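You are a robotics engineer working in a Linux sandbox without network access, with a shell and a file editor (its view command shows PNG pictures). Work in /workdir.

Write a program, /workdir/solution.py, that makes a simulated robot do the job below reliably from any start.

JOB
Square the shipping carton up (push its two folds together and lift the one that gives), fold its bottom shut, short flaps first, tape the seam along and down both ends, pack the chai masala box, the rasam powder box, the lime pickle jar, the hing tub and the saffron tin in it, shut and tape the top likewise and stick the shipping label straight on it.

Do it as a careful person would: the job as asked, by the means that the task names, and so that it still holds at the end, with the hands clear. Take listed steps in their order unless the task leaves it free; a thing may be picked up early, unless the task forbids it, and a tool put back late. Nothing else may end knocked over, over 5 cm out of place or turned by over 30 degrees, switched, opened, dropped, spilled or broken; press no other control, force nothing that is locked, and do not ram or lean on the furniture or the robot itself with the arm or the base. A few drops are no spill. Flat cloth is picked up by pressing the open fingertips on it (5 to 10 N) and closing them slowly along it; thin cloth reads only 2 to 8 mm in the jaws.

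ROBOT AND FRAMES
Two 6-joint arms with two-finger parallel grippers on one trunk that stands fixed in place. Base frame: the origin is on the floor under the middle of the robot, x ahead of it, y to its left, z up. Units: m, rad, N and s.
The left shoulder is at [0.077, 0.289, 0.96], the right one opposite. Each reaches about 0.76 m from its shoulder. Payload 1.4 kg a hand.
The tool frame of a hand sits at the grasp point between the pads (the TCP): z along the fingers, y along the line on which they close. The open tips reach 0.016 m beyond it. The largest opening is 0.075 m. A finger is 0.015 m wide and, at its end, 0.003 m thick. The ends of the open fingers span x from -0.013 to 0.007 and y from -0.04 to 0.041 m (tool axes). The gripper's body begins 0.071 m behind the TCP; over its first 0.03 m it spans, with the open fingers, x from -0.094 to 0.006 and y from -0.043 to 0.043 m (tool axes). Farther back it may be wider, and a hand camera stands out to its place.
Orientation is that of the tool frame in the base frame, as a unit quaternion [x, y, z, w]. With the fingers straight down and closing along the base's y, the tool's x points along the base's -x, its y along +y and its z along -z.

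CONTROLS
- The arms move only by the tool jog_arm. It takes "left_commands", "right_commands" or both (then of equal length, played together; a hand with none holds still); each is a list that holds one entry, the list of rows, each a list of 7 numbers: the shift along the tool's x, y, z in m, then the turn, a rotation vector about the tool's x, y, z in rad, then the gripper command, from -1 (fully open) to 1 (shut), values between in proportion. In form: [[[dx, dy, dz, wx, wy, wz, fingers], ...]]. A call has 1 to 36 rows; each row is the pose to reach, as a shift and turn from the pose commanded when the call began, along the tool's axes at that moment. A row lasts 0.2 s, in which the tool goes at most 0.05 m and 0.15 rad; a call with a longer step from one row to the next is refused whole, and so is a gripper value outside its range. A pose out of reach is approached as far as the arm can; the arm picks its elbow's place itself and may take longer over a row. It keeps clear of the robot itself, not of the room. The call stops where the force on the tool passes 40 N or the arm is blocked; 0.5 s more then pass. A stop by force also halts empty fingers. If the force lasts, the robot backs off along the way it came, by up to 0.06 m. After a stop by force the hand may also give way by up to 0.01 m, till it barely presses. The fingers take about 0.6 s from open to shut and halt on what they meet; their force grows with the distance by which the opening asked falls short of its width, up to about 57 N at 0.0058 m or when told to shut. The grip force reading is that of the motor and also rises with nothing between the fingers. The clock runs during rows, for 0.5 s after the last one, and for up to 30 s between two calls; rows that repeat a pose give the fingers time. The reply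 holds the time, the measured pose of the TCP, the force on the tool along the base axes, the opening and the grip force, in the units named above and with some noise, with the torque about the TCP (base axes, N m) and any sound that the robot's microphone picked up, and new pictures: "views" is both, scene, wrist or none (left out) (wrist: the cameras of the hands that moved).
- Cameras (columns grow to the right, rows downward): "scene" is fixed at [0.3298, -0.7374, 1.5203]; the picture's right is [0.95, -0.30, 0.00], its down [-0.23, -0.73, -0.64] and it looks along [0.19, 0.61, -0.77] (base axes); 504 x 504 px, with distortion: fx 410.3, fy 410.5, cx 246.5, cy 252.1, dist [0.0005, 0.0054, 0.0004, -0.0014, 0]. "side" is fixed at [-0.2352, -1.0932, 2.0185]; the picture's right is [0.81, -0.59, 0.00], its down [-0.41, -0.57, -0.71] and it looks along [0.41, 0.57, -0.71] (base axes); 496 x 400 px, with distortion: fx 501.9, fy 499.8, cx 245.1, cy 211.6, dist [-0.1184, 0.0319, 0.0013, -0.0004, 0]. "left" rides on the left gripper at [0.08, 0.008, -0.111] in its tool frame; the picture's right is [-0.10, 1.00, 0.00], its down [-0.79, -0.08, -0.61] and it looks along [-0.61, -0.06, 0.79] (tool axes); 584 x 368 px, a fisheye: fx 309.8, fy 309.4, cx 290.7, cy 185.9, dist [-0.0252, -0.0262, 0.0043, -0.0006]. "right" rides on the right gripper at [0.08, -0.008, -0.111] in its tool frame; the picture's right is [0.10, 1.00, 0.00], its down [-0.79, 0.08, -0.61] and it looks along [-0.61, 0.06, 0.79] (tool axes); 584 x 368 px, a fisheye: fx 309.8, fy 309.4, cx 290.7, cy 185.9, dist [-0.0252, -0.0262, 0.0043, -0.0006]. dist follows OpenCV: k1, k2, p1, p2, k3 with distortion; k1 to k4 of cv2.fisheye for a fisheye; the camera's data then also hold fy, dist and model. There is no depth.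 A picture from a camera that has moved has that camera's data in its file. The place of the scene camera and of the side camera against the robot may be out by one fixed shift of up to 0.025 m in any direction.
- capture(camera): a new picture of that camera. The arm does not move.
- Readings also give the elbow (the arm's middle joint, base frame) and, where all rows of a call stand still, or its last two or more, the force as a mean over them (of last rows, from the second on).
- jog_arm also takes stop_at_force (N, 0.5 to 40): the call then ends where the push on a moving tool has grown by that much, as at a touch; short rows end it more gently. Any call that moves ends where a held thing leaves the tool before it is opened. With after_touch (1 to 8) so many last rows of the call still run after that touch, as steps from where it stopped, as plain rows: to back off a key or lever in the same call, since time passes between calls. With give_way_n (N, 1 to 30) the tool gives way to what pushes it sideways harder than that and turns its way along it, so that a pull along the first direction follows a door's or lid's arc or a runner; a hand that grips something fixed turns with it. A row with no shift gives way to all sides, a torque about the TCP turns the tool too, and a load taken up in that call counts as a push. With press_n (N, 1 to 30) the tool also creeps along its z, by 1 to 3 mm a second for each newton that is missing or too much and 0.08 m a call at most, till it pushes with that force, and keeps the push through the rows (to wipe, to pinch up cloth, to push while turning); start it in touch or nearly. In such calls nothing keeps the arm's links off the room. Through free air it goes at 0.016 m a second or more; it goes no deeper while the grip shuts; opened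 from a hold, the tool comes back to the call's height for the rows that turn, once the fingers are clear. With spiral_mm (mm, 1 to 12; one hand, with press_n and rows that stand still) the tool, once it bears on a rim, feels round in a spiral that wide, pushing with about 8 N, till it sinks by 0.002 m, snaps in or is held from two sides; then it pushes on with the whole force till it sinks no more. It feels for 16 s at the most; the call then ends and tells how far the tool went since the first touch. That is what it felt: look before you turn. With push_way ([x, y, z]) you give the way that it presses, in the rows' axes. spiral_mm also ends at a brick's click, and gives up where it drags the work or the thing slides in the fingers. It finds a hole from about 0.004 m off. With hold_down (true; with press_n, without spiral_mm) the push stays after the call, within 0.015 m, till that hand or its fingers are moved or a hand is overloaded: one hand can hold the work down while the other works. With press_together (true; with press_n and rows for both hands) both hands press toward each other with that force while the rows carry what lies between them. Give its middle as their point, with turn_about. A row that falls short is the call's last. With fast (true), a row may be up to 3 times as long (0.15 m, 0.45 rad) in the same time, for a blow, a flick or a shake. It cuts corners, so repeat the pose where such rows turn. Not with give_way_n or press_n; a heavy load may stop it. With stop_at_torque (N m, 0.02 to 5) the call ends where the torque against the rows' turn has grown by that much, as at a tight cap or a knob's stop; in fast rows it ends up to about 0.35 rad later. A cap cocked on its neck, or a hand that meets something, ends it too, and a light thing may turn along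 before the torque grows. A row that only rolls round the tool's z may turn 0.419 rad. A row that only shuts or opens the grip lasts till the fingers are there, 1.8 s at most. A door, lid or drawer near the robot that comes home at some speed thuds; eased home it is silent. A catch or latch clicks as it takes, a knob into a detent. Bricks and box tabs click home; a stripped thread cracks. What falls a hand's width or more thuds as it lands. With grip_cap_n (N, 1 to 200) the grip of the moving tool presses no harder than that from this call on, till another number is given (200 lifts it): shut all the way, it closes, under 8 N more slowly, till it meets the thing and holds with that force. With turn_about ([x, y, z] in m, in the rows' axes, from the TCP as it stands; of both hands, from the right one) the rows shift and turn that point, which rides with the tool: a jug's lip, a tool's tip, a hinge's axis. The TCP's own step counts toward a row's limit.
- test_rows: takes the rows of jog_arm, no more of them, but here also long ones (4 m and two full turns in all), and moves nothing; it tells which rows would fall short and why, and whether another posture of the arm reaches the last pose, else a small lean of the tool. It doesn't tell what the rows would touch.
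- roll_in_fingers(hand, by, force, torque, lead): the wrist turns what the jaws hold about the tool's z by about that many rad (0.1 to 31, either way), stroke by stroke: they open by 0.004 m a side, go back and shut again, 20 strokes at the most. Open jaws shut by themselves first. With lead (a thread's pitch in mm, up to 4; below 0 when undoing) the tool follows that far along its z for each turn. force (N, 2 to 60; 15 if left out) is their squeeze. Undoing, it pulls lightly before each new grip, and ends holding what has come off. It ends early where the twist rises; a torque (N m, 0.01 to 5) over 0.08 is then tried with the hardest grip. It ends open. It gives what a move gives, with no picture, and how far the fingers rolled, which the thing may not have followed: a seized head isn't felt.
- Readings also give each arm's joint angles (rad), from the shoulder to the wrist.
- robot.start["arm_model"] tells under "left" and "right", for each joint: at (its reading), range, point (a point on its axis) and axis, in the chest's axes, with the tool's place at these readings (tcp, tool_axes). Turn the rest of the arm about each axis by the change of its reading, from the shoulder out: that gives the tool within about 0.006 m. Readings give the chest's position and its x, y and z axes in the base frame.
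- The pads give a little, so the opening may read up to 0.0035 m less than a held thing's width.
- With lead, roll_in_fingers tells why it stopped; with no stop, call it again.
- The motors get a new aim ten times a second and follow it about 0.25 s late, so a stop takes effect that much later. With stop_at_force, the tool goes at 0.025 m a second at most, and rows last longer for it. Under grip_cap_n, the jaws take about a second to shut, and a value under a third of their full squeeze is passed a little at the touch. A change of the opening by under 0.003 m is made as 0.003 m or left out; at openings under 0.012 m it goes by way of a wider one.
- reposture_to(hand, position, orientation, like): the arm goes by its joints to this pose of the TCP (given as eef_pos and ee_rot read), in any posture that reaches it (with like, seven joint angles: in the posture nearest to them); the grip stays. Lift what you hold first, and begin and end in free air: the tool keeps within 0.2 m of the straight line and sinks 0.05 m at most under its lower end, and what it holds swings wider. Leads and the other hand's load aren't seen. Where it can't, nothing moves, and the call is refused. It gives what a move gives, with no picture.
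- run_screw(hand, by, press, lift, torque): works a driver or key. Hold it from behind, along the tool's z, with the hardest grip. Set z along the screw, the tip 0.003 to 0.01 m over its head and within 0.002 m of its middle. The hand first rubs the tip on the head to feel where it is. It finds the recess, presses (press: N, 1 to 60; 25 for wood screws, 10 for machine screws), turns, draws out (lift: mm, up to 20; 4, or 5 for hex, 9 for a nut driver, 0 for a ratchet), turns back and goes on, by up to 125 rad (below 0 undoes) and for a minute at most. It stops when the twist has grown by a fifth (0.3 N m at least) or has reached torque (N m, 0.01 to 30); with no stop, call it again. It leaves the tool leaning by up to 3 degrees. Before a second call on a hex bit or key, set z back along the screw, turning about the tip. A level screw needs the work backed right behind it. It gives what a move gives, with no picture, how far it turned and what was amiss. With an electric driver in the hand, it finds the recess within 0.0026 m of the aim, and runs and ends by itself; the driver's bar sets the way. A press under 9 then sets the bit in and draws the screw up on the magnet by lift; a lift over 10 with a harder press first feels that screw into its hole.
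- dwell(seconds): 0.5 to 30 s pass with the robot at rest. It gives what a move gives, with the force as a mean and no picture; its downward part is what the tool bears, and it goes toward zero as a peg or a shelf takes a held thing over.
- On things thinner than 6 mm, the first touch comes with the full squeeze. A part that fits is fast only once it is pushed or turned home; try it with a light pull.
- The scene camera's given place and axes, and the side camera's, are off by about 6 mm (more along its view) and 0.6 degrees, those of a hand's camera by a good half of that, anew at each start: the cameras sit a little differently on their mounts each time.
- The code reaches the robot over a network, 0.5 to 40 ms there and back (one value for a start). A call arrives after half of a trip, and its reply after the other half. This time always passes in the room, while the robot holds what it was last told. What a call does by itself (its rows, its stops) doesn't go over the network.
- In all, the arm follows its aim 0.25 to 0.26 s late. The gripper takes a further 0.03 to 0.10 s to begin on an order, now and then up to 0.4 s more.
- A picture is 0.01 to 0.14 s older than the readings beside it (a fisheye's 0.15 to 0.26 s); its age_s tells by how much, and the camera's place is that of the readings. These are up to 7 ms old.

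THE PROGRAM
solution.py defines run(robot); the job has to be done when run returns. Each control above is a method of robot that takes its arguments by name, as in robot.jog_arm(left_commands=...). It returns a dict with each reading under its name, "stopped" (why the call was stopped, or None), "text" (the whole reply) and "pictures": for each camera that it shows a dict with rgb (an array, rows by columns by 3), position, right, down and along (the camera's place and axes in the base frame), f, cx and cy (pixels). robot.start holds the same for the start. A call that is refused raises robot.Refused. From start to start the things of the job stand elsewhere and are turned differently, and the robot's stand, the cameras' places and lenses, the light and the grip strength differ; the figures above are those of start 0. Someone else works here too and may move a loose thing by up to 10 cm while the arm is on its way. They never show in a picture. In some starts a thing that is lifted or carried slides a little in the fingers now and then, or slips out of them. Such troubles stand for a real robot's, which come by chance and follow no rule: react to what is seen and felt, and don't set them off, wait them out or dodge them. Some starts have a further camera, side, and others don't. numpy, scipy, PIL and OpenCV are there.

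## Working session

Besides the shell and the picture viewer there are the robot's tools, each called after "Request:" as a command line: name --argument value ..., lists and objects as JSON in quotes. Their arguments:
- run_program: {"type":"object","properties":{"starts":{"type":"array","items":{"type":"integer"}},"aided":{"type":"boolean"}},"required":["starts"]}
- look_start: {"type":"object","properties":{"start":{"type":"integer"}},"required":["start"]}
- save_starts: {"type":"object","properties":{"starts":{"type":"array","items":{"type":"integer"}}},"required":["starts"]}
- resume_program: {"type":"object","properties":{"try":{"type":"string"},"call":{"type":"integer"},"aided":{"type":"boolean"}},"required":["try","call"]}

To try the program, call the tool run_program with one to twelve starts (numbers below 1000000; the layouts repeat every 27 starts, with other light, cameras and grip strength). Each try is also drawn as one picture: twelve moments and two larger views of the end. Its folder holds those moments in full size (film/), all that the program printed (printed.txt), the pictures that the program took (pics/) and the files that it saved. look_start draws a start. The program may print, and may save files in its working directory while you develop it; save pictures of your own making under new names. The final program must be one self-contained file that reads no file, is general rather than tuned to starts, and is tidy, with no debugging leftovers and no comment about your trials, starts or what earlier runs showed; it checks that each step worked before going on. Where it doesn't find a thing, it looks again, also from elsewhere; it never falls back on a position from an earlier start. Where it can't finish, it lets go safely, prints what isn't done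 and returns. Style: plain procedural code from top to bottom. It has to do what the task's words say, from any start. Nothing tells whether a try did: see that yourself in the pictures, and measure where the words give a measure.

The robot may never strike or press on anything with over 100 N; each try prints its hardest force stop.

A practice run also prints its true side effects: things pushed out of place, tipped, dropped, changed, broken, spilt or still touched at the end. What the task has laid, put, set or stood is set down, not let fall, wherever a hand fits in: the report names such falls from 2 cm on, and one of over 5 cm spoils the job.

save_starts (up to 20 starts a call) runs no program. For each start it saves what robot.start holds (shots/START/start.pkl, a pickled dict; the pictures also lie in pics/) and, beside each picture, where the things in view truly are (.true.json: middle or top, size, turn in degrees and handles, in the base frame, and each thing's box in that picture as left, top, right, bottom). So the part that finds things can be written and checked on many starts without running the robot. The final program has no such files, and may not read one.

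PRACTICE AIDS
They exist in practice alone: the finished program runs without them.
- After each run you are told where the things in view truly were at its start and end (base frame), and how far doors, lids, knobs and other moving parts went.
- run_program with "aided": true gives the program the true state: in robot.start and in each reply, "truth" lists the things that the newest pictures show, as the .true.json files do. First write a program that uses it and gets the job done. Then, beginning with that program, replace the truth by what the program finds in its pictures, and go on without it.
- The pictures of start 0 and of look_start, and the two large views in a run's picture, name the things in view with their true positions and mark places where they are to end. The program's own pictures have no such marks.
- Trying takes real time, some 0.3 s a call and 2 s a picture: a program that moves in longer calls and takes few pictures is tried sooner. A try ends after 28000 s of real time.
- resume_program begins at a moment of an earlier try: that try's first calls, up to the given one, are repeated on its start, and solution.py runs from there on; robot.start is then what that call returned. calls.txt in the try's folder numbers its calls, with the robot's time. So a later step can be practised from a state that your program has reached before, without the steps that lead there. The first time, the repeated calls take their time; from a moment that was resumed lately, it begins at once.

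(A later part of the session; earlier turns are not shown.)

```bash
cd /workdir; cat src/vision.py src/calib.py src/things.py
```

```text
from space import *
from scipy.ndimage import map_coordinates
from scipy.optimize import least_squares

LONG, WIDE, FLAP, CARD = 0.24, 0.17, 0.085, 0.004


def learn_cast(cam):
    """The camera's colour cast, taken from the grey table top."""
    P = np.array([[x, y, TABLE] for x in np.arange(0.34, 0.8, 0.01) for y in np.arange(-0.7, 0.36, 0.01)])
    px = project(cam, P)
    im = cv2.GaussianBlur(cam['rgb'].astype(np.float32), (0, 0), 1.5)
    px = px[in_view(cam, px, 5)].astype(int)
    c = np.log(im[px[:, 1], px[:, 0]] + 4)
    d = np.stack([c[:, 0] - c[:, 1], c[:, 2] - c[:, 1]], 1)[(c[:, 1] > math.log(80)) & (c[:, 1] < math.log(195))]
    d = d[(d[:, 0] - d[:, 1] < 0.33) & (np.abs(d) < 0.25).all(1)]
    m = np.median(d, 0)
    m = np.median(d[np.abs(d - m).max(1) < 0.05], 0)
    G.cast[cam['name']] = np.exp(-V(m[0], 0, m[1])).astype(np.float32)


def in_view(cam, px, border):
    H, W = cam['rgb'].shape[:2]
    return (px[..., 0] > border) & (px[..., 0] < W - 1 - border) & (px[..., 1] > border) & (px[..., 1] < H - 1 - border)


def brown(cam):
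    """Adds white-balanced colour maps to a view; returns red minus blue, which is about zero on the table."""
    if 'brown' not in cam:
        im = cv2.GaussianBlur(cam['rgb'].astype(np.float32), (0, 0), 0.7) * G.cast[cam['name']]
        lg = np.log(im + 4)
        cam.update(im=im, brown=im[..., 0] - im[..., 2], rb=lg[..., 0] - lg[..., 2], rg=lg[..., 0] - lg[..., 1])
    return cam['brown']


def is_card(rb, rg):
    return (rb > 0.32) & (rb < 0.9) & (rg > 0.09) & (rg < 0.36) & (rg < 0.62 * rb)


def sample(img, px):
    return map_coordinates(img, [px[..., 1], px[..., 0]], order=1, mode='nearest')


def flat_edges(m=(0.136, 0.132, 0.003, 0.003)):
    """Outline of the flat carton's upper face: points, edge directions, outward directions (x to the top, y to the left fold)."""
    lo, sh, g1, g2 = m
    def z(y):
        return 0.0139 - max(0.0, y - 0.035) * 0.035
    segs = []
    for s in (-1, 1):
        segs += [((s * lo, -0.205 + g1), (s * lo, 0.035 - g1), s * X), ((s * sh, 0.035 + g2), (s * sh, 0.205 - g2), s * X),
                 ((s * 0.053, -0.205 + g1), (s * lo, -0.205 + g1), -Y), ((s * 0.05, 0.205 - g2), (s * sh, 0.205 - g2), Y)]
    segs += [((-0.049, -0.205), (0.049, -0.205), -Y), ((-0.045, 0.205), (0.045, 0.205), Y)]
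    P, D, N = [], [], []
    for (a, b, n), k in zip(segs, [14, 10, 6, 6] * 2 + [6, 6]):
        a, b = V(*a, z(a[1])), V(*b, z(b[1]))
        for t in (np.arange(k) + 0.5) / k:
            P.append(a + (b - a) * t)
            D.append(unit(b - a))
            N.append(n)
    return np.array(P), np.array(D), np.array(N)


def find_edges(cam, P, D, N, reach):
    """Searches across each projected edge for the step from card to something else."""
    f = brown(cam)
    px = project(cam, P)
    t = project(cam, P + D * 0.002) - px
    n = np.stack([t[:, 1], -t[:, 0]], 1) / (np.linalg.norm(t, axis=1, keepdims=True) + 1e-9)
    n *= np.sign(((project(cam, P + N * 0.002) - px) * n).sum(1) + 1e-12)[:, None]
    s = np.arange(-reach - 4, reach + 4.01, 0.5)
    Q = px[:, None] + n[:, None] * s[None, :, None]
    v = sample(f, Q)
    g = v[:, :-4] - v[:, 4:]
    k = np.arange(8, len(s) - 8)
    inner, outer = Q[:, k - 6], Q[:, k + 8]
    rb, rg = sample(cam['rb'], inner), sample(cam['rg'], inner)
    card = is_card(rb, rg)
    score = g[:, k - 2] * card * (1 - 0.4 * np.abs(s[k]) / (reach + 1))
    best = score.argmax(1)
    i, j = np.arange(len(P)), k[best] - 2
    a, b, c = g[i, j - 1], g[i, j], g[i, j + 1]
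    off = s[k[best]] + 0.25 * np.clip((a - c) / np.minimum(a - 2 * b + c, -1e-6), -2, 2)
    hit = px + n * off[:, None]
    inside = sample(f, hit - n * 3)
    far = sample(cam['im'][..., 1], hit + n * 7)
    ok = (score[i, best] > 0.2 * inside) & (inside > 18) & (far > 0.42 * sample(cam['im'][..., 1], hit - n * 3))
    ok &= in_view(cam, hit, 4) & (((P - cam['p']) @ cam['R'][:, 2]) > 0.02)
    return ok, hit, n


def ground(x0, x1, y0, y1, z, cell):
    xs, ys = np.arange(x0, x1, cell), np.arange(y0, y1, cell)
    return np.stack([*np.meshgrid(xs, ys, indexing='ij'), np.full((len(xs), len(ys)), z)], -1)


def find_flat(cams):
    """Place (x, y, turn) of the flat carton from whole pictures, or None."""
    P = ground(0.1, 0.95, -0.7, 0.3, TABLE + 0.012, 0.005)
    vote = np.zeros(P.shape[:2], np.float32)
    for cam in cams:
        brown(cam)
        px = project(cam, P)
        rb, rg, g = sample(cam['rb'], px), sample(cam['rg'], px), sample(cam['im'][..., 1], px)
        vote += in_view(cam, px, 2) * (g > 60) * (is_card(rb, rg) * 1.0 - (np.abs(rb) < 0.15) * (g < 200))
    k = np.arange(-56, 57) * 0.005
    a, b = np.meshgrid(k, k, indexing='ij')
    best = (0, None)
    for t in np.radians(np.arange(-90, 90, 2)):
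        u, v = np.abs(a * math.cos(t) + b * math.sin(t)), np.abs(b * math.cos(t) - a * math.sin(t))
        inner, outer = (u < 0.134) & (v < 0.204), (u < 0.164) & (v < 0.234)
        score = cv2.filter2D(vote, -1, (inner * 2.0 - outer).astype(np.float32) / outer.sum(), borderType=cv2.BORDER_CONSTANT)
        i = np.unravel_index(score.argmax(), score.shape)
        if score[i] > best[0]:
            best = (score[i], V(*P[i][:2], t))
    return best[1] if best[0] > 0.35 * len(cams) else None


def slot_side(cam, flat):
    """Positive if the dark slots between the flaps lie on the side where the model has them."""
    def dark(y):
        P = np.array([[[s * u, y + d, 0.012] for d in np.arange(-0.014, 0.0141, 0.001)] for s in (-1, 1) for u in np.linspace(0.062, 0.122, 7)])
        px = project(cam, V(*flat[:2], TABLE) + P @ rot(Z, flat[2]).T)
        g, ok = sample(cam['im'][..., 1], px), is_card(sample(cam['rb'], px), sample(cam['rg'], px)) & in_view(cam, px, 2)
        return ((1 - g.min(1) / np.median(g, 1)) * (ok[:, 0] & ok[:, -1])).sum()
    return dark(0.035) - dark(-0.035)


def nudged(cam, x):
    return dict(cam, p=cam['p'] + x[:3], R=turned(x[3:6]) @ cam['R'])


def sight_flat(cam, flat, reaches=(36, 28, 18, 10, 5, 3)):
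    """The camera's place in the flat carton's frame, with the root of its information matrix, or None."""
    brown(cam)
    P, D, N = flat_edges()
    A = rot(Z, flat[2])
    cam, x = dict(cam, p=A.T @ (cam['p'] - V(*flat[:2], TABLE)), R=A.T @ cam['R']), np.zeros(6)
    for reach in reaches:
        ok, hit, n = find_edges(nudged(cam, x), P, D, N, reach)
        if ok.sum() < 25:
            return None
        fit = least_squares(lambda x: np.r_[((project(nudged(cam, x), P[ok]) - hit[ok]) * n[ok]).sum(1), x * reach / V(.2, .2, .2, 1, 1, 1)],
                            x, loss='cauchy', f_scale=max(0.4, reach / 8), max_nfev=12)
        x = fit.x
    good = np.abs(fit.fun[:-6]) < 1.0
    if good.sum() < 40 or good.mean() < 0.75:
        return None
    cam = nudged(cam, x)
    keep = np.nonzero(ok)[0][good]
    J = np.stack([((project(nudged(cam, e * 1e-5), P[keep]) - project(cam, P[keep])) * n[keep]).sum(1) / 1e-5 for e in np.eye(6)], 1)
    cov = np.linalg.inv(J.T @ J + np.eye(6)) * 1.5 ** 2 + np.diag(V(.0008, .0008, .0008, .002, .002, .002) ** 2)
    return cam['p'], cam['R'], np.linalg.cholesky(np.linalg.inv(cov)).T


def finger_tip(cams):
    """Picture place of the shut fingertips; only the gripper is dark in all of a hand's pictures."""
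    g = np.percentile([c['rgb'][110:200, 250:335].astype(np.float32).mean(2) for c in cams], 70, axis=0)
    g = cv2.resize(g, None, fx=4, fy=4, interpolation=cv2.INTER_LINEAR)
    body = g < (np.median(g[300:, 140:200]) + np.median(g[:60])) / 2
    n, lab = cv2.connectedComponents(body.astype(np.uint8))
    body = lab == np.bincount(lab[-1][lab[-1] > 0]).argmax()
    top = int(np.argmax(body.sum(1) >= 16))
    return V(250 + (np.nonzero(body[top + 6:top + 18])[1].mean() + 0.5) / 4 - 0.5, 110 + top / 4 - 0.5)


def adjust(shots, tips, flat):
    """Fits both arms' unknowns and the carton's place to the hand cameras' sightings of the flat carton."""
    def misfit(x):
        A, c = rot(Z, x[46]), V(x[44], x[45], TABLE)
        out = []
        for i, h in enumerate(HANDS):
            arm = x[22 * i:22 * i + 22]
            sag_of = np.r_[0, arm[6:10], 0]
            for s in shots:
                if s['name'] == h and s['seen']:
                    p, R = eye(h, *place_of(h, s['q'] + arm[:6] + sag_of * s['weight'] - BACKLASH * s['way'], arm), arm)
                    out.append(s['seen'][2] @ np.r_[A.T @ (p - c) - s['seen'][0], cv2.Rodrigues(A.T @ R @ s['seen'][1].T)[0].ravel()])
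            p, R = eye(h, np.zeros(3), np.eye(3), arm)
            out.append((project(dict(tips[h][0], p=p, R=R), V(0.0055, 0, 0.016)) - tips[h][1]) / 1.0)
            out.append((arm - ARM_MEAN) / ARM_SPREAD)
            out.append((place_of(h, usual[h] + arm[:6] + sag_of * load[h], arm)[0] - fk(h, usual[h])[0]) / 0.005)
        return np.concatenate(out)
    usual = {h: ik(h, root(h) * V(1, 0.5, 0) + V(0.36, 0, 0.85), lean(0, 15))[0] for h in HANDS}
    load = {h: weight(h, usual[h]) for h in HANDS}
    for s in shots:
        s['weight'] = weight(s['name'], s['q'])
    fit = least_squares(misfit, np.r_[G.arm['left'], G.arm['right'], flat], loss='soft_l1', f_scale=2.0, x_scale=np.r_[ARM_SPREAD, ARM_SPREAD, .01, .01, .02], max_nfev=10)
    G.arm = {'left': fit.x[:22], 'right': fit.x[22:44]}
    for s in shots:
        s['p'], s['R'] = eye(s['name'], *place_of(s['name'], s['q'] + unseen(s['name'], s['q'], s['way'], G.arm[s['name']])))
    return fit.x[44:], math.sqrt((fit.fun ** 2).mean())
from vision import *

# Poses (place, heading, tilt, roll) from which the hands look at the flat carton to calibrate the arms.
SURVEY = {'left': [(0.55, 0.1, 0.91, -20, 20, 30), (0.28, 0.12, 0.92, -30, 0, 90), (0.33, 0.17, 0.91, -110, 50, -10),
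                   (0.55, 0.08, 0.99, -60, 70, 80), (0.42, 0.1, 0.94, -20, 70, 70), (0.47, 0.08, 0.92, -10, 60, 60),
                   (0.29, 0.03, 1.0, -90, 60, -70), (0.39, 0.16, 0.94, -100, 50, -110), (0.41, 0.08, 0.94, -110, 10, -120)],
          'right': [(0.33, -0.19, 0.91, -120, 10, -90), (0.46, -0.19, 1.06, 30, 50, 110), (0.31, -0.54, 0.91, 100, 10, 110),
                    (0.5, -0.44, 0.91, 60, 50, 10), (0.33, -0.35, 0.91, 70, 50, 10), (0.29, -0.4, 0.98, 40, 0, -40),
                    (0.58, -0.31, 1.07, -20, 30, -110), (0.41, -0.39, 0.91, 10, 60, -60), (0.39, -0.39, 0.92, -30, 40, -70)]}


def locate_flat():
    """The flat carton as the fixed camera sees it now, or None."""
    cam = snap('scene')
    flat = find_flat([cam])
    if flat is not None and slot_side(cam, flat) < 0:
        flat[2] += math.pi
    return flat


def place_fixed(name, flat):
    """Corrects a fixed camera's place by its view of the flat carton."""
    cam = snap(name)
    seen = sight_flat(cam, flat)
    if seen:
        A, c = rot(Z, flat[2]), V(*flat[:2], TABLE)
        gap = np.r_[seen[0] - A.T @ (cam['p'] - c), rotvec(seen[1] @ cam['R'].T @ A)]
        W = seen[2].T @ seen[2]
        x = np.linalg.solve(W + np.diag(V(.015, .015, .015, .008, .008, .008) ** -2), W @ gap)
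        G.fixed[name] = (cam['p'] + A @ x[:3], turned(A @ x[3:]) @ cam['R'])


def calibrate():
    """Calibrates arms and cameras on the flat carton; returns the carton's place."""
    for name in G.r['pictures']:
        learn_cast(view(name))
    G.watchers = [name for name in G.r['pictures'] if name not in HANDS]
    flat = locate_flat()
    shots = []
    for i in range(len(SURVEY['left'])):
        swing({h: (V(*SURVEY[h][i][:3]), lean(*SURVEY[h][i][3:])) for h in HANDS}, grip=1.0, hold=2, views='wrist')
        shots += [view(h) for h in HANDS]
    G.empty = {h: G.r[h + '_grasp_force'] for h in HANDS}
    for s in shots:
        s['seen'] = sight_flat(s, flat)
    own = {h: [s for s in shots if s['name'] == h] for h in HANDS}
    flat, rms = adjust(shots, {h: (own[h][0], finger_tip(own[h])) for h in HANDS}, flat)
    log('calibrated', flat, rms, [sum(s['seen'] is not None for s in own[h]) for h in HANDS], G.empty)  # dev
    G.spy.framed(flat)  # dev
    for h in HANDS:
        resync(h)
    swing({'left': (V(0.3, 0.2, 1.0), lean(-20, 25)), 'right': (V(0.28, -0.42, 1.0), lean(-20, 20))})
    for name in G.watchers:
        place_fixed(name, flat)
    return flat
from calib import *
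from scipy.optimize import minimize

# Least and greatest hue (degrees) and saturation of the colours that things are told by.
HUES = {'red': (-14, 9, 0.3, 1), 'orange': (10, 23, 0.55, 1), 'tape': (20, 38, 0.53, 1), 'card': (24, 41, 0.27, 0.9), 'yellow': (41, 58, 0.6, 1),
        'cream': (42, 62, 0.22, 0.55), 'lime': (75, 124, 0.25, 1), 'green': (128, 168, 0.27, 1)}
# Length, breadth, height, whether it is round, and colours.
GOODS = {'hing tub': (0.04, 0.04, 0.062, True, 'yellow red'), 'saffron tin': (0.046, 0.046, 0.036, True, 'red'),
         'lime pickle jar': (0.052, 0.052, 0.07, True, 'lime cream'), 'chai masala box': (0.056, 0.034, 0.075, False, 'green'),
         'rasam powder box': (0.056, 0.034, 0.075, False, 'orange')}


def colours(cam):
    """A picture's pixels by colour."""
    if 'colours' not in cam:
        brown(cam)
        hue, sat, val = cv2.split(cv2.cvtColor(cam['im'] / 255, cv2.COLOR_RGB2HSV))
        hue = (hue + 40) % 360 - 40
        px = project(cam, ground(0.34, 0.72, -0.7, 0.34, TABLE, 0.006))
        px = px[in_view(cam, px, 2)].astype(int)
        s, v = sat[px[:, 1], px[:, 0]], val[px[:, 1], px[:, 0]]
        v = v[(s < 0.09) & (v > 0.33)]
        if len(v) > 600:
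            G.level[cam['name']] = np.percentile(v, 60)
        level = G.level.get(cam['name'], 0.55)
        C = {name: (hue > a) & (hue < b) & (sat > c) & (sat <= d) & (val > 0.3 * level) for name, (a, b, c, d) in HUES.items()}
        C['red'] &= val > 0.65 * level
        C['white'] = (sat < 0.25) & (val > min(1.35 * level, 0.92))
        C['paper'] = C['white'] | ((sat > 0.08) & (sat < 0.27) & (hue > 20) & (hue < 65) & (val > 1.05 * level))
        C['table'] = (sat < 0.12) & (val > 0.65 * level) & ~C['paper']
        C['dark'] = (sat < 0.35) & (val < 0.6 * level)
        cam['colours'] = C
    return cam['colours']


def votes(cam, kind):
    """Where a picture speaks for a thing (1) and against it (-1); kind is 'its colours / colours that cannot hide it'."""
    if kind not in cam:
        C = colours(cam)
        yes, no = (sum((C[name] for name in names.split()), np.zeros(cam['rgb'].shape[:2], np.float32)) > 0 for names in kind.split('/'))
        cam[kind] = cv2.GaussianBlur(yes.astype(np.float32) - (no & ~yes), (0, 0), 0.8)
    return cam[kind]


def placed(x, P):
    """Points of a thing that stands on the table at x = (x, y, turn)."""
    return V(x[0], x[1], TABLE) + np.asarray(P) @ rot(Z, x[2]).T


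def sweep(cams, stamp, turns, area, avoid=()):
    """The place in an area at which some points [(kind, x, y, z)] of a thing best match the pictures."""
    cell, rim = 0.005, 0.005 * math.ceil(max(math.hypot(x, y) for _, x, y, _ in stamp) / 0.005 + 1)
    maps = {}
    for kind, z in {(e[0], e[3]) for e in stamp}:
        P = ground(area[0] - rim, area[1] + rim, area[2] - rim, area[3] + rim, TABLE + z, cell)
        maps[kind, z] = 0
        for cam in cams:
            px = project(cam, P)
            maps[kind, z] += sample(votes(cam, kind), px) * (in_view(cam, px, 2) & ((P - cam['p']) @ cam['R'][:, 2] > 0))
    k = round(rim / cell)
    P = P[k:-k, k:-k]
    free = np.ones(P.shape[:2])
    for x, y, r in avoid:
        free *= np.hypot(P[..., 0] - x, P[..., 1] - y) > r
    best = (-1, None)
    for t in np.radians(turns):
        total = 0
        for kind, x, y, z in stamp:
            i, j = k + np.round(rot(Z, t)[:2, :2] @ V(x, y) / cell).astype(int)
            total = total + maps[kind, z][i:i + P.shape[0], j:j + P.shape[1]]
        total = cv2.GaussianBlur(total * free / len(stamp), (0, 0), 1.0)
        i = np.unravel_index(total.argmax(), total.shape)
        if total[i] > best[0]:
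            best = (total[i], V(*P[i][:2], t))
    return best[1]


def windows(cams, parts, margin):
    """For each picture that shows the parts, the votes round them at a scale that suits their size."""
    out = []
    for cam in cams:
        P = np.vstack([np.vstack(lumps) for lumps in parts.values()])
        if ((P - cam['p']) @ cam['R'][:, 2]).max() < 0.03:
            continue
        px, H, W = project(cam, P), *cam['rgb'].shape[:2]
        pad = margin * cam['f'][0] / np.linalg.norm(P.mean(0) - cam['p']) + 2
        lo, hi = np.maximum(px.min(0) - pad, 0).astype(int), np.minimum(px.max(0) + pad, (W, H)).astype(int)
        if (hi - lo).min() > 4:
            k = int(np.clip(400 / (hi - lo).max(), 1, 4))
            out.append((cam, lo, k, {kind: cv2.resize(votes(cam, kind)[lo[1]:hi[1], lo[0]:hi[0]], None, fx=k, fy=k) for kind in parts}))
    return out


def outlines(window, parts):
    """For each kind, a window's votes and the mask of the convex lumps of that kind."""
    cam, lo, k, crops = window
    for kind, lumps in parts.items():
        px = np.clip(((project(cam, np.vstack(lumps)) - lo + 0.5) * k - 0.5) * 16, -3e5, 3e5).astype(np.int32)
        mask, i = np.zeros(crops[kind].shape, np.uint8), 0
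        for lump in lumps:
            cv2.fillConvexPoly(mask, cv2.convexHull(px[i:i + len(lump)]), 1, cv2.LINE_8, 4)
            i += len(lump)
        yield crops[kind], mask


def match(cams, shape, x, steps, margin=0.04):
    """Moves a shape's unknowns x till its outline best matches the pictures.

    shape(x) gives {kind: [points of a convex lump]}. Returns x, the share of the votes inside the outline that
    speak for it, and the share of the outline that they fill in the best picture."""
    x, steps = np.array(x, float), np.array(steps, float)
    for scale in (1.0, 0.3):
        wins = windows(cams, shape(x), margin)
        if not wins:
            return x, 0.0, 0.0

        def lack(d):
            parts = shape(x + d * steps)
            return 2.0 * d @ d - sum(cv2.mean(crop, mask)[0] * cv2.countNonZero(mask) / w[2] ** 2 for w in wins for crop, mask in outlines(w, parts))
        simplex = np.vstack([np.zeros(len(x)), np.eye(len(x)) * scale]) - scale / (len(x) + 1)
        x = x + steps * minimize(lack, simplex[0], method='Nelder-Mead', options=dict(initial_simplex=simplex, xatol=0.03, fatol=1e9, maxfev=70 * len(x))).x
    tally = np.array([sum(V(np.maximum(crop[mask > 0], 0).sum(), np.abs(crop[mask > 0]).sum(), mask.sum()) for crop, mask in outlines(w, shape(x))) / w[2] ** 2 for w in wins])
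    return x, tally[:, 0].sum() / (tally[:, 1].sum() + 1), (tally[:, 0] / (tally[:, 2] + 30)).max()


def cuboid(x0, x1, y0, y1, z0, z1):
    return np.array([(x, y, z) for x in (x0, x1) for y in (y0, y1) for z in (z0, z1)])


def drum(x, y, r, z0, z1):
    return np.array([(x + r * math.cos(a), y + r * math.sin(a), z) for a in np.arange(16) * math.pi / 8 for z in (z0, z1)])


def find_good(cams, name, area=(0.2, 0.85, -0.35, 0.46)):
    """Place (x, y, turn) of one of the goods, or None."""
    a, b, high, is_round, hues = GOODS[name]
    kind = hues + ' / table'
    own = hues.split()[0] + ' / table'
    stamp = [(kind, x, y, high * 0.5) for x, y in ((0.012, 0), (-0.012, 0), (0, 0.012), (0, -0.012))] + [(kind, 0, 0, high * 0.9), (kind, 0, 0, high * 0.1)]
    stamp += [(own, 0, 0, high * (0.95 if 'lime' in own else 0.2))] * 4
    avoid = [(*G.at[n][:2], 0.03) for n in GOODS if n != name and n in G.at]
    avoid += [(*placed(G.at['gun'], V(x, -0.01, 0))[:2], 0.06) for x in (-0.12, -0.05, 0.04) if 'gun' in G.at]
    x = sweep(cams, stamp, [0], area, avoid)
    body = drum(0, 0, a / 2, 0, high) if is_round else cuboid(-a / 2, a / 2, -b / 2, b / 2, 0, high)
    if is_round:
        x, pure, full = match(cams, lambda x: {kind: [placed((*x, 0), body)]}, x[:2], (0.008, 0.008), 0.02)
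        x = V(*x, 0)
    else:
        x, pure, full = max((match(cams, lambda x: {kind: [placed(x, body)]}, (*x[:2], t), (0.008, 0.008, 0.5), 0.02) for t in (0, 1.05, 2.1)), key=lambda e: e[1] + e[2])
    log('   found', name, x.round(4), round(pure, 2), round(full, 2))  # dev
    return x if pure > 0.65 and full > 0.4 else None


def gun_shape(x):
    return {'tape red / table': [placed(x, drum(0.039, 0.008, 0.054, 0.005, 0.053))],
            'red / table card': [placed(x, cuboid(-0.1535, -0.025, -0.029, -0.009, 0.013, 0.045)), placed(x, drum(0.039, 0.008, 0.038, 0.053, 0.055))]}


def find_gun(cams, area=(0.3, 0.8, -0.8, -0.3)):
    """Place (x, y, turn) of the tape gun as it lies on its side, or None."""
    stamp = [('red / table card', x, -0.019, 0.04) for x in (-0.14, -0.11, -0.08, -0.05)] + [('red / table card', 0.039, 0.008, 0.055)] * 2
    stamp += [('tape / table', 0.039 + 0.046 * math.cos(a), 0.008 + 0.046 * math.sin(a), 0.052) for a in (0, 1.6, 3.1, 4.7)]
    x, pure, full = match(cams, gun_shape, sweep(cams, stamp, range(-180, 180, 6), area), (0.006, 0.006, 0.06), 0.02)
    log('   found gun', x.round(4), round(pure, 2), round(full, 2))  # dev
    return x if pure > 0.8 and full > 0.4 else None


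def find_label(cams, area=(0.35, 0.85, -0.15, 0.4)):
    """Middle and heading (from its free end into the feeder) of the label, or None."""
    stamp = [('white /', x, y, 0.075) for x in (-0.048, -0.024, 0, 0.024, 0.048) for y in (-0.03, 0.03)]
    stamp += [('/ white', x, y, 0.075) for x in (-0.048, -0.024, 0, 0.024, 0.048) for y in (-0.05, 0.05)]
    stamp += [('dark / white', 0.072, y, 0.075) for y in (-0.03, 0, 0.03)] + [('/ white', -0.07, y, 0.075) for y in (-0.03, 0, 0.03)]

    def shape(x):
        return {'white / table': [placed(x, cuboid(-0.057, 0.057, -0.038, 0.038, 0.075, 0.075))]}
    avoid = [(*placed(G.at['leaflet'], V(x, y, 0))[:2], 0.09) for x in (0.05, 0.15) for y in np.linspace(-0.18, 0.18, 7)]
    x, pure, full = match(cams, shape, sweep(cams, stamp, range(-90, 90, 6), area, avoid), (0.005, 0.005, 0.08), 0.02)
    log('   found label', x.round(4), round(pure, 2), round(full, 2))  # dev
    return x if pure > 0.55 and full > 0.4 else None


def find_leaflet(cams):
    """Middle of the leaflet's front edge on the table, and the way it leans back."""
    stamp = [('paper / table', 0.02, y, 0.027) for y in np.linspace(-0.19, 0.19, 7)] + [('table / paper', -0.015, y, 0) for y in np.linspace(-0.19, 0.19, 7)]
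    stamp += [('table / paper', 0.02, y, 0.027) for y in (-0.23, 0.23)]
    return sweep(cams, stamp, range(-24, 25, 2), (0.6, 0.95, -0.5, 0.1))


def find_edge(cams, axis, lo, hi, along):
    """Where along an axis (0 or 1), between lo and hi, the table top ends."""
    u, v = np.meshgrid(np.arange(min(lo, hi) - 0.016, max(lo, hi) + 0.016, 0.002), np.arange(*along, 0.01), indexing='ij')
    P = np.stack([*((u, v), (v, u))[axis], np.full(u.shape, TABLE)], -1)
    step = 0
    for cam in cams:
        px = project(cam, P)
        top = sample(votes(cam, 'table /'), px)[::int(np.sign(hi - lo))]
        seen = (in_view(cam, px, 2) & ((P - cam['p']) @ cam['R'][:, 2] > 0))[::int(np.sign(hi - lo))]
        step = step + sum(((top[8 + k:len(top) - 8 + k] - top[8 - k:len(top) - 8 - k]) * (seen[16:] & seen[:-16])).sum(1) for k in (2, 4, 8))
    return u[::int(np.sign(hi - lo)), 0][8 + step.argmax()]
```

```bash
cd /workdir; cat src/carton.py src/scene.py src/handling.py
```

```text
from things import *

RIM = 0.051
SIDES = ('left', 'right', 'far', 'near')
CARDBOARD = 'card tape / table paper'
LOOKOUT = {'left': (V(0.28, 0.13, 1.04), lean(-72, 38, -70)), 'right': (V(0.22, -0.34, 1.02), lean(0, 45, -35))}


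def sides(c, psi, skew=0.0):
    """For each side of a carton whose rim has its middle at c: the middle of its hinge, its outward direction and its length."""
    square, leaning = rot(Z, psi), rot(Z, psi + skew)
    return {'left': (c + square @ Y * LONG / 2 - Z * CARD, leaning @ Y, WIDE), 'right': (c - square @ Y * LONG / 2 - Z * CARD, -leaning @ Y, WIDE),
            'far': (c + leaning @ X * WIDE / 2, square @ X, LONG), 'near': (c - leaning @ X * WIDE / 2, -square @ X, LONG)}


def panels(c, psi, skew, flaps, legs):
    """Walls and upper flaps as (middle of one edge, its direction, way to the opposite edge, length); legs: the lower flaps are straight."""
    out = {}
    for name, (hinge, n, length) in sides(c, psi, skew).items():
        a, along = deg(flaps[name]), np.cross(Z, n)
        out['wall ' + name] = (hinge, along, -Z * (2 * (hinge[2] - c[2] + RIM) + (FLAP if legs else 0.002)), length)
        out['flap ' + name] = (hinge, along, (Z * math.cos(a) - n * math.sin(a)) * FLAP, length - 0.006)
    return out


def sheets(parts):
    """The panels, with their thickness, cut into lumps that are small enough to stay convex in a fisheye's picture."""
    out = []
    for mid, along, way, length in parts.values():
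        A = np.array([along * length, way, unit(np.cross(along, way)) * CARD])
        out += [mid + cuboid(a, a + 0.5, 0, 1, -0.5, 0.5) @ A for a in (-0.5, 0)]
    return out


def set_box(**news):
    """Notes what is known of the standing carton (c, psi, skew, legs, angles of the upper flaps), also as obstacles."""
    box = G.box
    for key, value in news.items():
        (box.flaps if key in SIDES else vars(box))[key] = value
    box.c = V(*box.c[:2], TABLE + (2 * RIM + FLAP if box.legs else 2 * RIM + 0.002))
    G.blocks.pop('carton', None)
    for name, (mid, along, way, length) in panels(box.c, box.psi, box.skew, box.flaps, box.legs).items():
        G.blocks[name] = (mid + way / 2, frame(way, x=along), V(length, CARD, np.linalg.norm(way)) / 2)
    return box.c, box.psi


def look(*hands):
    """New pictures from the fixed cameras, and from these hands once they are at their lookouts."""
    away = {h: LOOKOUT[h] for h in hands if np.abs(solve(h, *LOOKOUT[h])[0] - G.q[h]).max() > 0.02 or G.grip[h] > -1}
    if away:
        travel(away, grip=-1.0, hold=2)
    return [snap(name) for name in (*hands, *G.watchers)]


def fit_box(cams, legs, free, guess=None, loose=1.0):
    """Fits the standing carton's place, and its skew and flaps if named in free. Returns the news, the fit's purity and its score."""
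    box = G.box
    rim = TABLE + (2 * RIM + FLAP if legs else 2 * RIM + 0.002)

    def news(x):
        return {'skew': box.skew, **box.flaps, 'c': V(x[0], x[1], rim), 'psi': x[2], 'legs': legs, **dict(zip(free, x[3:]))}

    def shape(x):
        n = news(x)
        return {CARDBOARD: sheets(panels(n['c'], n['psi'], n['skew'], n, legs))}
    x = [*(guess or (*box.c[:2], box.psi)), *(box.skew if k == 'skew' else box.flaps[k] for k in free)]
    x, pure, _ = match(cams, shape, x, [0.012 * loose, 0.012 * loose, 0.08 * loose, *(0.08 if k == 'skew' else 12 for k in free)], 0.04 * loose)
    return news(x), pure, covered(cams, shape(x))


def covered(cams, parts):
    """The share of the cardboard in and just round an outline that lies inside it."""
    inside = near = 0.0
    for w in windows(cams, parts, 0.03):
        for crop, mask in outlines(w, parts):
            reach = int(0.025 * w[2] * w[0]['f'][0] / np.linalg.norm(parts[CARDBOARD][0][0] - w[0]['p'])) | 1
            card = np.maximum(crop, 0) / w[2] ** 2
            inside, near = inside + card[mask > 0].sum(), near + card[cv2.dilate(mask, np.ones((2 * reach + 1,) * 2)) > 0].sum()
    return inside / (near + 1)


def see_box(*hands, free=()):
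    """Measures the standing carton; returns the middle of its rim and its turn."""
    cams = look(*hands)
    best = fit_box(cams, G.box.legs, free)
    if min(best[1:]) < 0.94:
        tries = [fit_box(cams, G.box.legs, free, (*(G.box.c[:2] + d), G.box.psi), 3.0) for d in ((0, 0), (0.06, 0), (-0.06, 0), (0, 0.06), (0, -0.06))]
        best = max([best] + tries, key=lambda e: e[1] + e[2])
    G.box.sure = min(best[1:])
    set_box(**best[0])
    G.spy.box(cams, best, free)  # dev
    return G.box.c, G.box.psi


def lying_frame(x):
    """Middle and axes of the opened carton as it lies on a long wall, bottom flaps toward the robot; x = (x, y, turn, skew)."""
    return V(x[0], x[1], TABLE + WIDE / 2 * math.cos(x[3]) + CARD / 2), rot(Z, x[2]) @ rot(Y, -math.pi / 2)


def lying_shape(x):
    mid, A = lying_frame(x)
    return {CARDBOARD: [mid + lump @ A.T for lump in sheets(panels(Z * RIM, 0, x[3], dict.fromkeys(SIDES, 0), True))]}


def see_lying(guess):
    """Place (x, y, turn, skew) of the lying carton and how well that fits."""
    cams = look(*HANDS)
    fits = [match(cams, lying_shape, (*guess[:3], deg(skew)), (0.015, 0.015, 0.08, 0.15), 0.07) for skew in (-18, -45, -75)]
    x, pure, cover = max(((x, pure, covered(cams, lying_shape(x))) for x, pure, _ in fits), key=lambda e: e[1] + e[2])
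    G.spy.lying(cams, x, pure, cover)  # dev
    return x, min(pure, cover)


def see_flat(guess):
    """Place (x, y, turn) of the flat carton, looked for near a guess and then everywhere."""
    cams = look(*HANDS)

    def shape(x):
        return {CARDBOARD: [placed(x, cuboid(a * 0.135, (a + 1) * 0.135, b * 0.1025, (b + 1) * 0.1025, 0.002, 0.012)) for a in (-1, 0) for b in (-2, -1, 0, 1)]}
    x, pure, _ = match(cams, shape, guess, (0.015, 0.015, 0.08), 0.07)
    if min(pure, covered(cams, shape(x))) < 0.94:
        anew = find_flat(cams)
        if anew is None:
            raise Trouble('the flat carton is not to be seen')
        anew[2] += math.pi * round((guess[2] - anew[2]) / math.pi)
        x, pure, _ = match(cams, shape, anew, (0.01, 0.01, 0.05), 0.05)
    G.spy.flat(cams, x, pure, covered(cams, shape(x)))  # dev
    G.blocks['carton'] = block((*x[:2], TABLE + 0.007), x[2], (0.272, 0.41, 0.014))
    return x
from carton import *

# Poses (place, heading, tilt, roll) from which the hands look over the table, and shifts of them for a second and third look.
OVERVIEW = {'left': [(0.43, 0.1, 0.97, -60, 10, -100), (0.27, 0.11, 0.97, -50, 20, -50), (0.48, 0.25, 0.95, -50, 10, 10)],
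            'right': [(0.48, -0.53, 1.0, -50, 40, -100), (0.22, -0.64, 0.97, -20, 20, -10), (0.46, -0.27, 1.04, -40, 30, 10)]}
ELSEWHERE = (V(0, 0, 0), V(0.04, -0.03, 0.01), V(0.02, 0.04, -0.02))


def note(name, x):
    """Records where a thing stands on the table, also as an obstacle."""
    G.at[name] = x
    if name in GOODS:
        a, b, high, is_round, _ = GOODS[name]
        G.blocks[name] = block(placed(x, Z * high / 2), x[2], (a - 0.004 * is_round, b - 0.004 * is_round, high))
    elif name == 'gun':
        G.blocks['gun'] = block(placed(x, V(0.07, 0, 0.029)), x[2], (0.17, 0.125, 0.058))
        G.blocks['handle'] = block(placed(x, V(-0.085, -0.019, 0.023)), x[2], (0.14, 0.022, 0.046))
    elif name == 'label':
        G.blocks['feeder'] = block(placed(x, V(0.026, 0, 0.0375)), x[2], (0.12, 0.118, 0.075))
        G.blocks['label'] = block(placed(x, Z * 0.073), x[2], (0.114, 0.076, 0.004))
    elif name == 'leaflet':
        A = rot(Z, x[2]) @ rot(Y, -math.atan2(0.265, 0.193))
        G.blocks['leaflet'] = (placed(x, V(0, 0, 0)) + A @ V(0.164, 0, -0.03), A, V(0.164, 0.22, 0.035))


def overview(hands, attempt):
    cams = []
    for i in range(3):
        travel({h: (V(*OVERVIEW[h][i][:3]) + ELSEWHERE[attempt], lean(*OVERVIEW[h][i][3:])) for h in hands}, grip=-1.0, hold=2)
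        cams += [snap(h) for h in hands]
    return cams + [snap(name) for name in G.watchers]


def spot_thing(cams, name):
    return find_gun(cams) if name == 'gun' else find_label(cams) if name == 'label' else find_good(cams, name)


def find(name, first=0):
    """Looks the table over for a thing, and again from elsewhere."""
    for attempt in range(first, len(ELSEWHERE)):
        x = spot_thing(overview(['right' if name == 'gun' else 'left'], attempt), name)
        if x is not None:
            note(name, x)
            return x
    raise Trouble(f'the {name} is not to be seen')


def furnish(front, left, right):
    G.table = (front, left, right)
    G.blocks['table'] = block(((front + 1) / 2, (left + right) / 2, TABLE - 0.04), 0, (1 - front, left - right, 0.08))


def survey():
    """Finds the table's edges and everything on it."""
    G.blocks.update(wall=block((0.5, 0.46, 1), 0, (2, 0.1, 2)), stand=block((0, 0, 0.68), 0, (0.32, 0.9, 0.41)), mast=block((-0.02, 0, 1.2), 0, (0.1, 0.1, 0.7)))
    cams = overview(HANDS, 0)
    furnish(find_edge(cams, 0, 0.22, 0.40, (-0.72, 0.32)), find_edge(cams, 1, 0.52, 0.3, (0.36, 0.8)), find_edge(cams, 1, -0.95, -0.65, (0.36, 0.8)))
    note('leaflet', find_leaflet(cams))
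    for name in ('gun', *GOODS, 'label'):
        x = spot_thing(cams, name)
        note(name, find(name, 1) if x is None else x)
        G.spy.thing(name)  # dev
from scene import *

# The tape gun's frame: x to its nose, y to the top of its roll, z up as it lies.
ROLLER = V(0.1415, -0.0505, 0)
GUN_BALLS = np.array([(x, -0.019, 0, 0.017) for x in (-0.14, -0.11, -0.08, -0.05, -0.02)] +
                     [(0.039 + 0.028 * math.cos(a), 0.008 + 0.028 * math.sin(a), z, 0.026) for a in np.arange(6) * math.pi / 3 for z in (-0.006, 0.006)] +
                     [(0.1415, -0.0505, z, 0.012) for z in (-0.018, 0, 0.018)] + [(0.105, -0.03, z, 0.018) for z in (-0.012, 0.012)])


def grip_for(width):
    return max(-1.0, 1 - width / 0.0375)


def unload(h):
    G.load[h], G.point[h], G.held[h] = None, Z * 0.016, np.zeros((0, 4))


def good_pose(name, x, turn, tilt, back=0.0):
    """The left hand's pose for holding one of the goods near its top, or backed off from there."""
    R = lean(turn, tilt)
    return placed(x, Z * (GOODS[name][2] - 0.012)) + unit(Z - R[:, 2] / 2) * back, R


def grasps(name, x, tilts, narrow=False):
    """Ways to take one of the goods at x, the easiest first: (merit, heading, tilt, width)."""
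    a, b, _, is_round, _ = GOODS[name]
    ways = [(t, a) for t in range(-150, 91, 15)] if is_round else [(math.degrees(x[2]) + 90 * k, (b, a)[k % 2]) for k in range(0, 4, 2 if narrow else 1)]
    rated = [(merit('left', [good_pose(name, x, turn, tilt, back) for back in (0, 0.055)], ('table',), (name,), min(0.075, width + 0.022))
              - 1e-4 * i - 2e-5 * abs((turn - heading('left', x) + 180) % 360 - 180), turn, tilt, width) for turn, width in ways for i, tilt in enumerate(tilts)]
    return sorted((e for e in rated if e[0] > 0), reverse=True)


def good_balls(name, R, turn):
    a, b, high, _, _ = GOODS[name]
    r = min(b, high) / 2
    return np.array([(*(V(x * math.cos(turn), x * math.sin(turn), z - high + 0.012) @ R), b / 2) for x in ((b - a) / 2, (a - b) / 2) for z in (r, high - r)])


def pick(name, choose):
    """Takes one of the goods by the grasp that choose(place) gives; returns that grasp, or None where it gives none."""
    for _ in range(6):
        x = G.at[name]
        grasp = choose(x)
        if grasp is None:
            return None
        _, turn, tilt, width = grasp
        travel({'left': good_pose(name, x, turn, tilt, 0.055)}, grip=grip_for(width + 0.024))
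        settle('left')
        seen = find_good([snap(n) for n in ('left', *G.watchers)], name, (x[0] - 0.02, x[0] + 0.02, x[1] - 0.02, x[1] + 0.02))
        if seen is None or np.linalg.norm((seen - x)[:2]) > 0.02:
            find(name)
            continue
        twist = 0.0 if GOODS[name][3] else (seen[2] - x[2] + math.pi / 2) % math.pi - math.pi / 2
        note(name, V(*seen[:2], x[2] + twist))
        G.spy.thing(name)  # dev
        if abs(twist) > deg(20):
            continue
        x, turn = G.at[name], turn + math.degrees(twist)
        go({'left': [good_pose(name, x, turn, tilt, back) for back in (0.045, 0)]}, step=0.012)
        settle('left')
        if lag('left')[2] < 0.008:
            fingers('left', 1.0, grip_cap_n=25)
            go({'left': [(aim('left')[0] + Z * 0.02, aim('left')[1])]}, step=0.012)
            log('   gripped', name, G.r['left_width'], width)  # dev
            if abs(G.r['left_width'] - width + 0.001) < 0.005:
                del G.blocks[name]
                G.held['left'], G.load['left'] = good_balls(name, lean(turn, tilt), x[2]), (0.1, np.zeros(3))
                G.carried = (name, x[2] - deg(turn), tilt, width)
                return G.carried
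            go({'left': [good_pose(name, x, turn, tilt)]}, step=0.012)
        fingers('left', grip_for(width + 0.024), grip_cap_n=200)
        go({'left': [good_pose(name, x, turn, tilt, 0.06)]}, step=0.02)
        find(name)
    raise Trouble(f'the {name} could not be picked up')


def put(way, out):
    """Carries what the left hand holds along a way that ends where it is to stand, lets go and leaves by another."""
    name, twist, _, width = G.carried
    travel({'left': way[0]})
    settle('left')
    go({'left': way[1:-1] + [(way[-1][0] + Z * 0.012, way[-1][1])]}, step=0.015)
    settle('left')
    go({'left': [(way[-1][0] - Z * 0.003, way[-1][1])] * 2}, step=0.006)
    kept = G.r['left_width'] > width - 0.008
    log('   put', name, G.r['left_width'], (lag('left') * 1000).round())  # dev
    unload('left')
    G.carried = None
    fingers('left', grip_for(width + 0.012), grip_cap_n=200)
    go({'left': [(way[-1][0] + Z * 0.025, way[-1][1])] + out}, step=0.02)
    y = way[-1][1][:, 1]
    note(name, V(*way[-1][0][:2], math.atan2(-y[0], y[1]) + twist))
    return kept


def in_the_way(place, high, margin):
    """Whether a thing at some place would be near the room that the work on the carton needs."""
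    return gaps(G.needed[:, :3], G.needed[:, 3], [block((*place[:2], TABLE + high / 2), 0, (0.05, 0.05, high))]).min(initial=1) < margin


def free_places(name):
    """Places on the left of the table, clear of the work, where one of the goods could stand; the roomiest first."""
    P = ground(G.table[0] + 0.045, 0.64, 0.1, min(G.table[1] - 0.045, 0.36), TABLE + 0.03, 0.02).reshape(-1, 3)
    gap = gaps(P, 0.03, [b for n, b in G.blocks.items() if n not in ('table', name)])
    order = np.argsort(0.05 * np.linalg.norm(P[:, :2] - (0.45, 0.26), axis=1) - np.minimum(gap, 0.06))
    return [P[i, :2] for i in order if gap[i] > 0.015 and not in_the_way(P[i], GOODS[name][2], 0.016)]


def park(name, tilts=(), narrow=False):
    """Sets one of the goods aside, where it can later be taken with one of some tilts. Returns whether there was a way."""
    def choose(x):
        for grasp in grasps(name, x, (20, 10, 30, 0, 40, 50))[:6]:
            for place in free_places(name)[:25]:
                for turn in heading('left', place) + V(0, -30, 30, -60, 60, -90, 90):
                    G.aside = (V(*place, x[2] + deg(turn - grasp[1])), turn)
                    poses = [good_pose(name, G.aside[0], turn, grasp[2], back) for back in (0, 0.055)]
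                    if merit('left', poses, ('table',), (name,), grasp[3] + 0.02) > 0.01 and (not tilts or grasps(name, G.aside[0], tilts, narrow)):
                        return grasp
        return None
    if not pick(name, choose):
        return False
    p, R = good_pose(name, *G.aside, G.carried[2])
    if not put([(p + Z * 0.04, R), (p, R)], [good_pose(name, *G.aside, G.carried[2], 0.06)]):
        find(name)
    return True


def gun_grasp(tilt, flipped):
    """The right hand's pose on the handle in the gun's frame; flipped, its camera is toward the nose."""
    return V(-0.052, -0.019, -0.003), rot(Y, -deg(tilt)) @ DOWN @ rot(Z, math.pi * flipped)


WORK_GRASP = gun_grasp(30, True)


def on_gun(x, grasp, up=0.0):
    return placed(x, grasp[0] + Z * (0.029 + up)), rot(Z, x[2]) @ grasp[1]


def gun_ease(x, grasp):
    return merit('right', [on_gun(x, grasp, up) for up in (0, 0.07)], ('table',), ('gun', 'handle', 'carton'), 0.05)


def carry_gun(grasp):
    p, R = G.grasp = grasp
    G.load['right'], G.point['right'] = (0.36, R.T @ (V(0.02, -0.005, 0) - p)), R.T @ (ROLLER - p)
    G.held['right'] = np.column_stack([(GUN_BALLS[:, :3] - p) @ R, GUN_BALLS[:, 3]])


def take_gun(choose):
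    """Takes the gun by the grasp that choose(place) gives; returns whether it gave one."""
    for _ in range(6):
        x = G.at['gun']
        grasp = choose(x)
        if grasp is None:
            return False
        travel({'right': on_gun(x, grasp, 0.07)}, grip=-0.4)
        settle('right')
        seen, pure, full = match([snap(n) for n in ('right', *G.watchers)], gun_shape, x, (0.006, 0.006, 0.06), 0.03)
        log('   gun at hover', (seen - x).round(3), pure, full)  # dev
        if pure < 0.8 or full < 0.4 or np.linalg.norm((seen - x) * (1, 1, 0.1)) > 0.025:
            find('gun')
            continue
        note('gun', seen)
        G.spy.thing('gun')  # dev
        go({'right': [on_gun(seen, grasp, up) for up in (0.05, 0)]}, step=0.015)
        settle('right')
        if lag('right')[2] < 0.008:
            fingers('right', 1.0)
            log('   gripped gun', G.r['right_width'], G.r['right_grasp_force'])  # dev
            if abs(G.r['right_width'] - 0.0215) < 0.004:
                del G.blocks['gun'], G.blocks['handle']
                carry_gun(grasp)
                go({'right': [on_gun(seen, grasp, 0.03)] * 2}, step=0.01)
                return True
            fingers('right', -0.4)
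        go({'right': [on_gun(seen, grasp, 0.07)]})
        find('gun')
    raise Trouble('the tape gun could not be picked up')


def lay_gun(x):
    travel({'right': on_gun(x, G.grasp, 0.03)}, pace=0.08)
    settle('right')
    go({'right': [on_gun(x, G.grasp, 0.004)]}, step=0.01)
    unload('right')
    go({'right': [on_gun(x, G.grasp)] * 2})
    fingers('right', -0.4)
    go({'right': [on_gun(x, G.grasp, 0.07)]})
    note('gun', x)
    G.spy.thing('gun')  # dev


def move_gun(goal):
    """Lays the gun elsewhere; returns where it was."""
    def choose(x):
        ways = [gun_grasp(tilt, flipped) for flipped in (False, True) for tilt in (15, 25, 5, 35, 45)]
        return max(ways, key=lambda g: min(gun_ease(x, g), gun_ease(goal, g)))
    take_gun(choose)
    was = G.at['gun']
    lay_gun(goal)
    return was


def fetch_gun():
    """Takes the gun as it is held for taping."""
    for _ in range(3):
        if take_gun(lambda x: WORK_GRASP if gun_ease(x, WORK_GRASP) > 0 else None):
            return
        move_gun(G.rack)
    raise Trouble('the tape gun lies out of reach')
```

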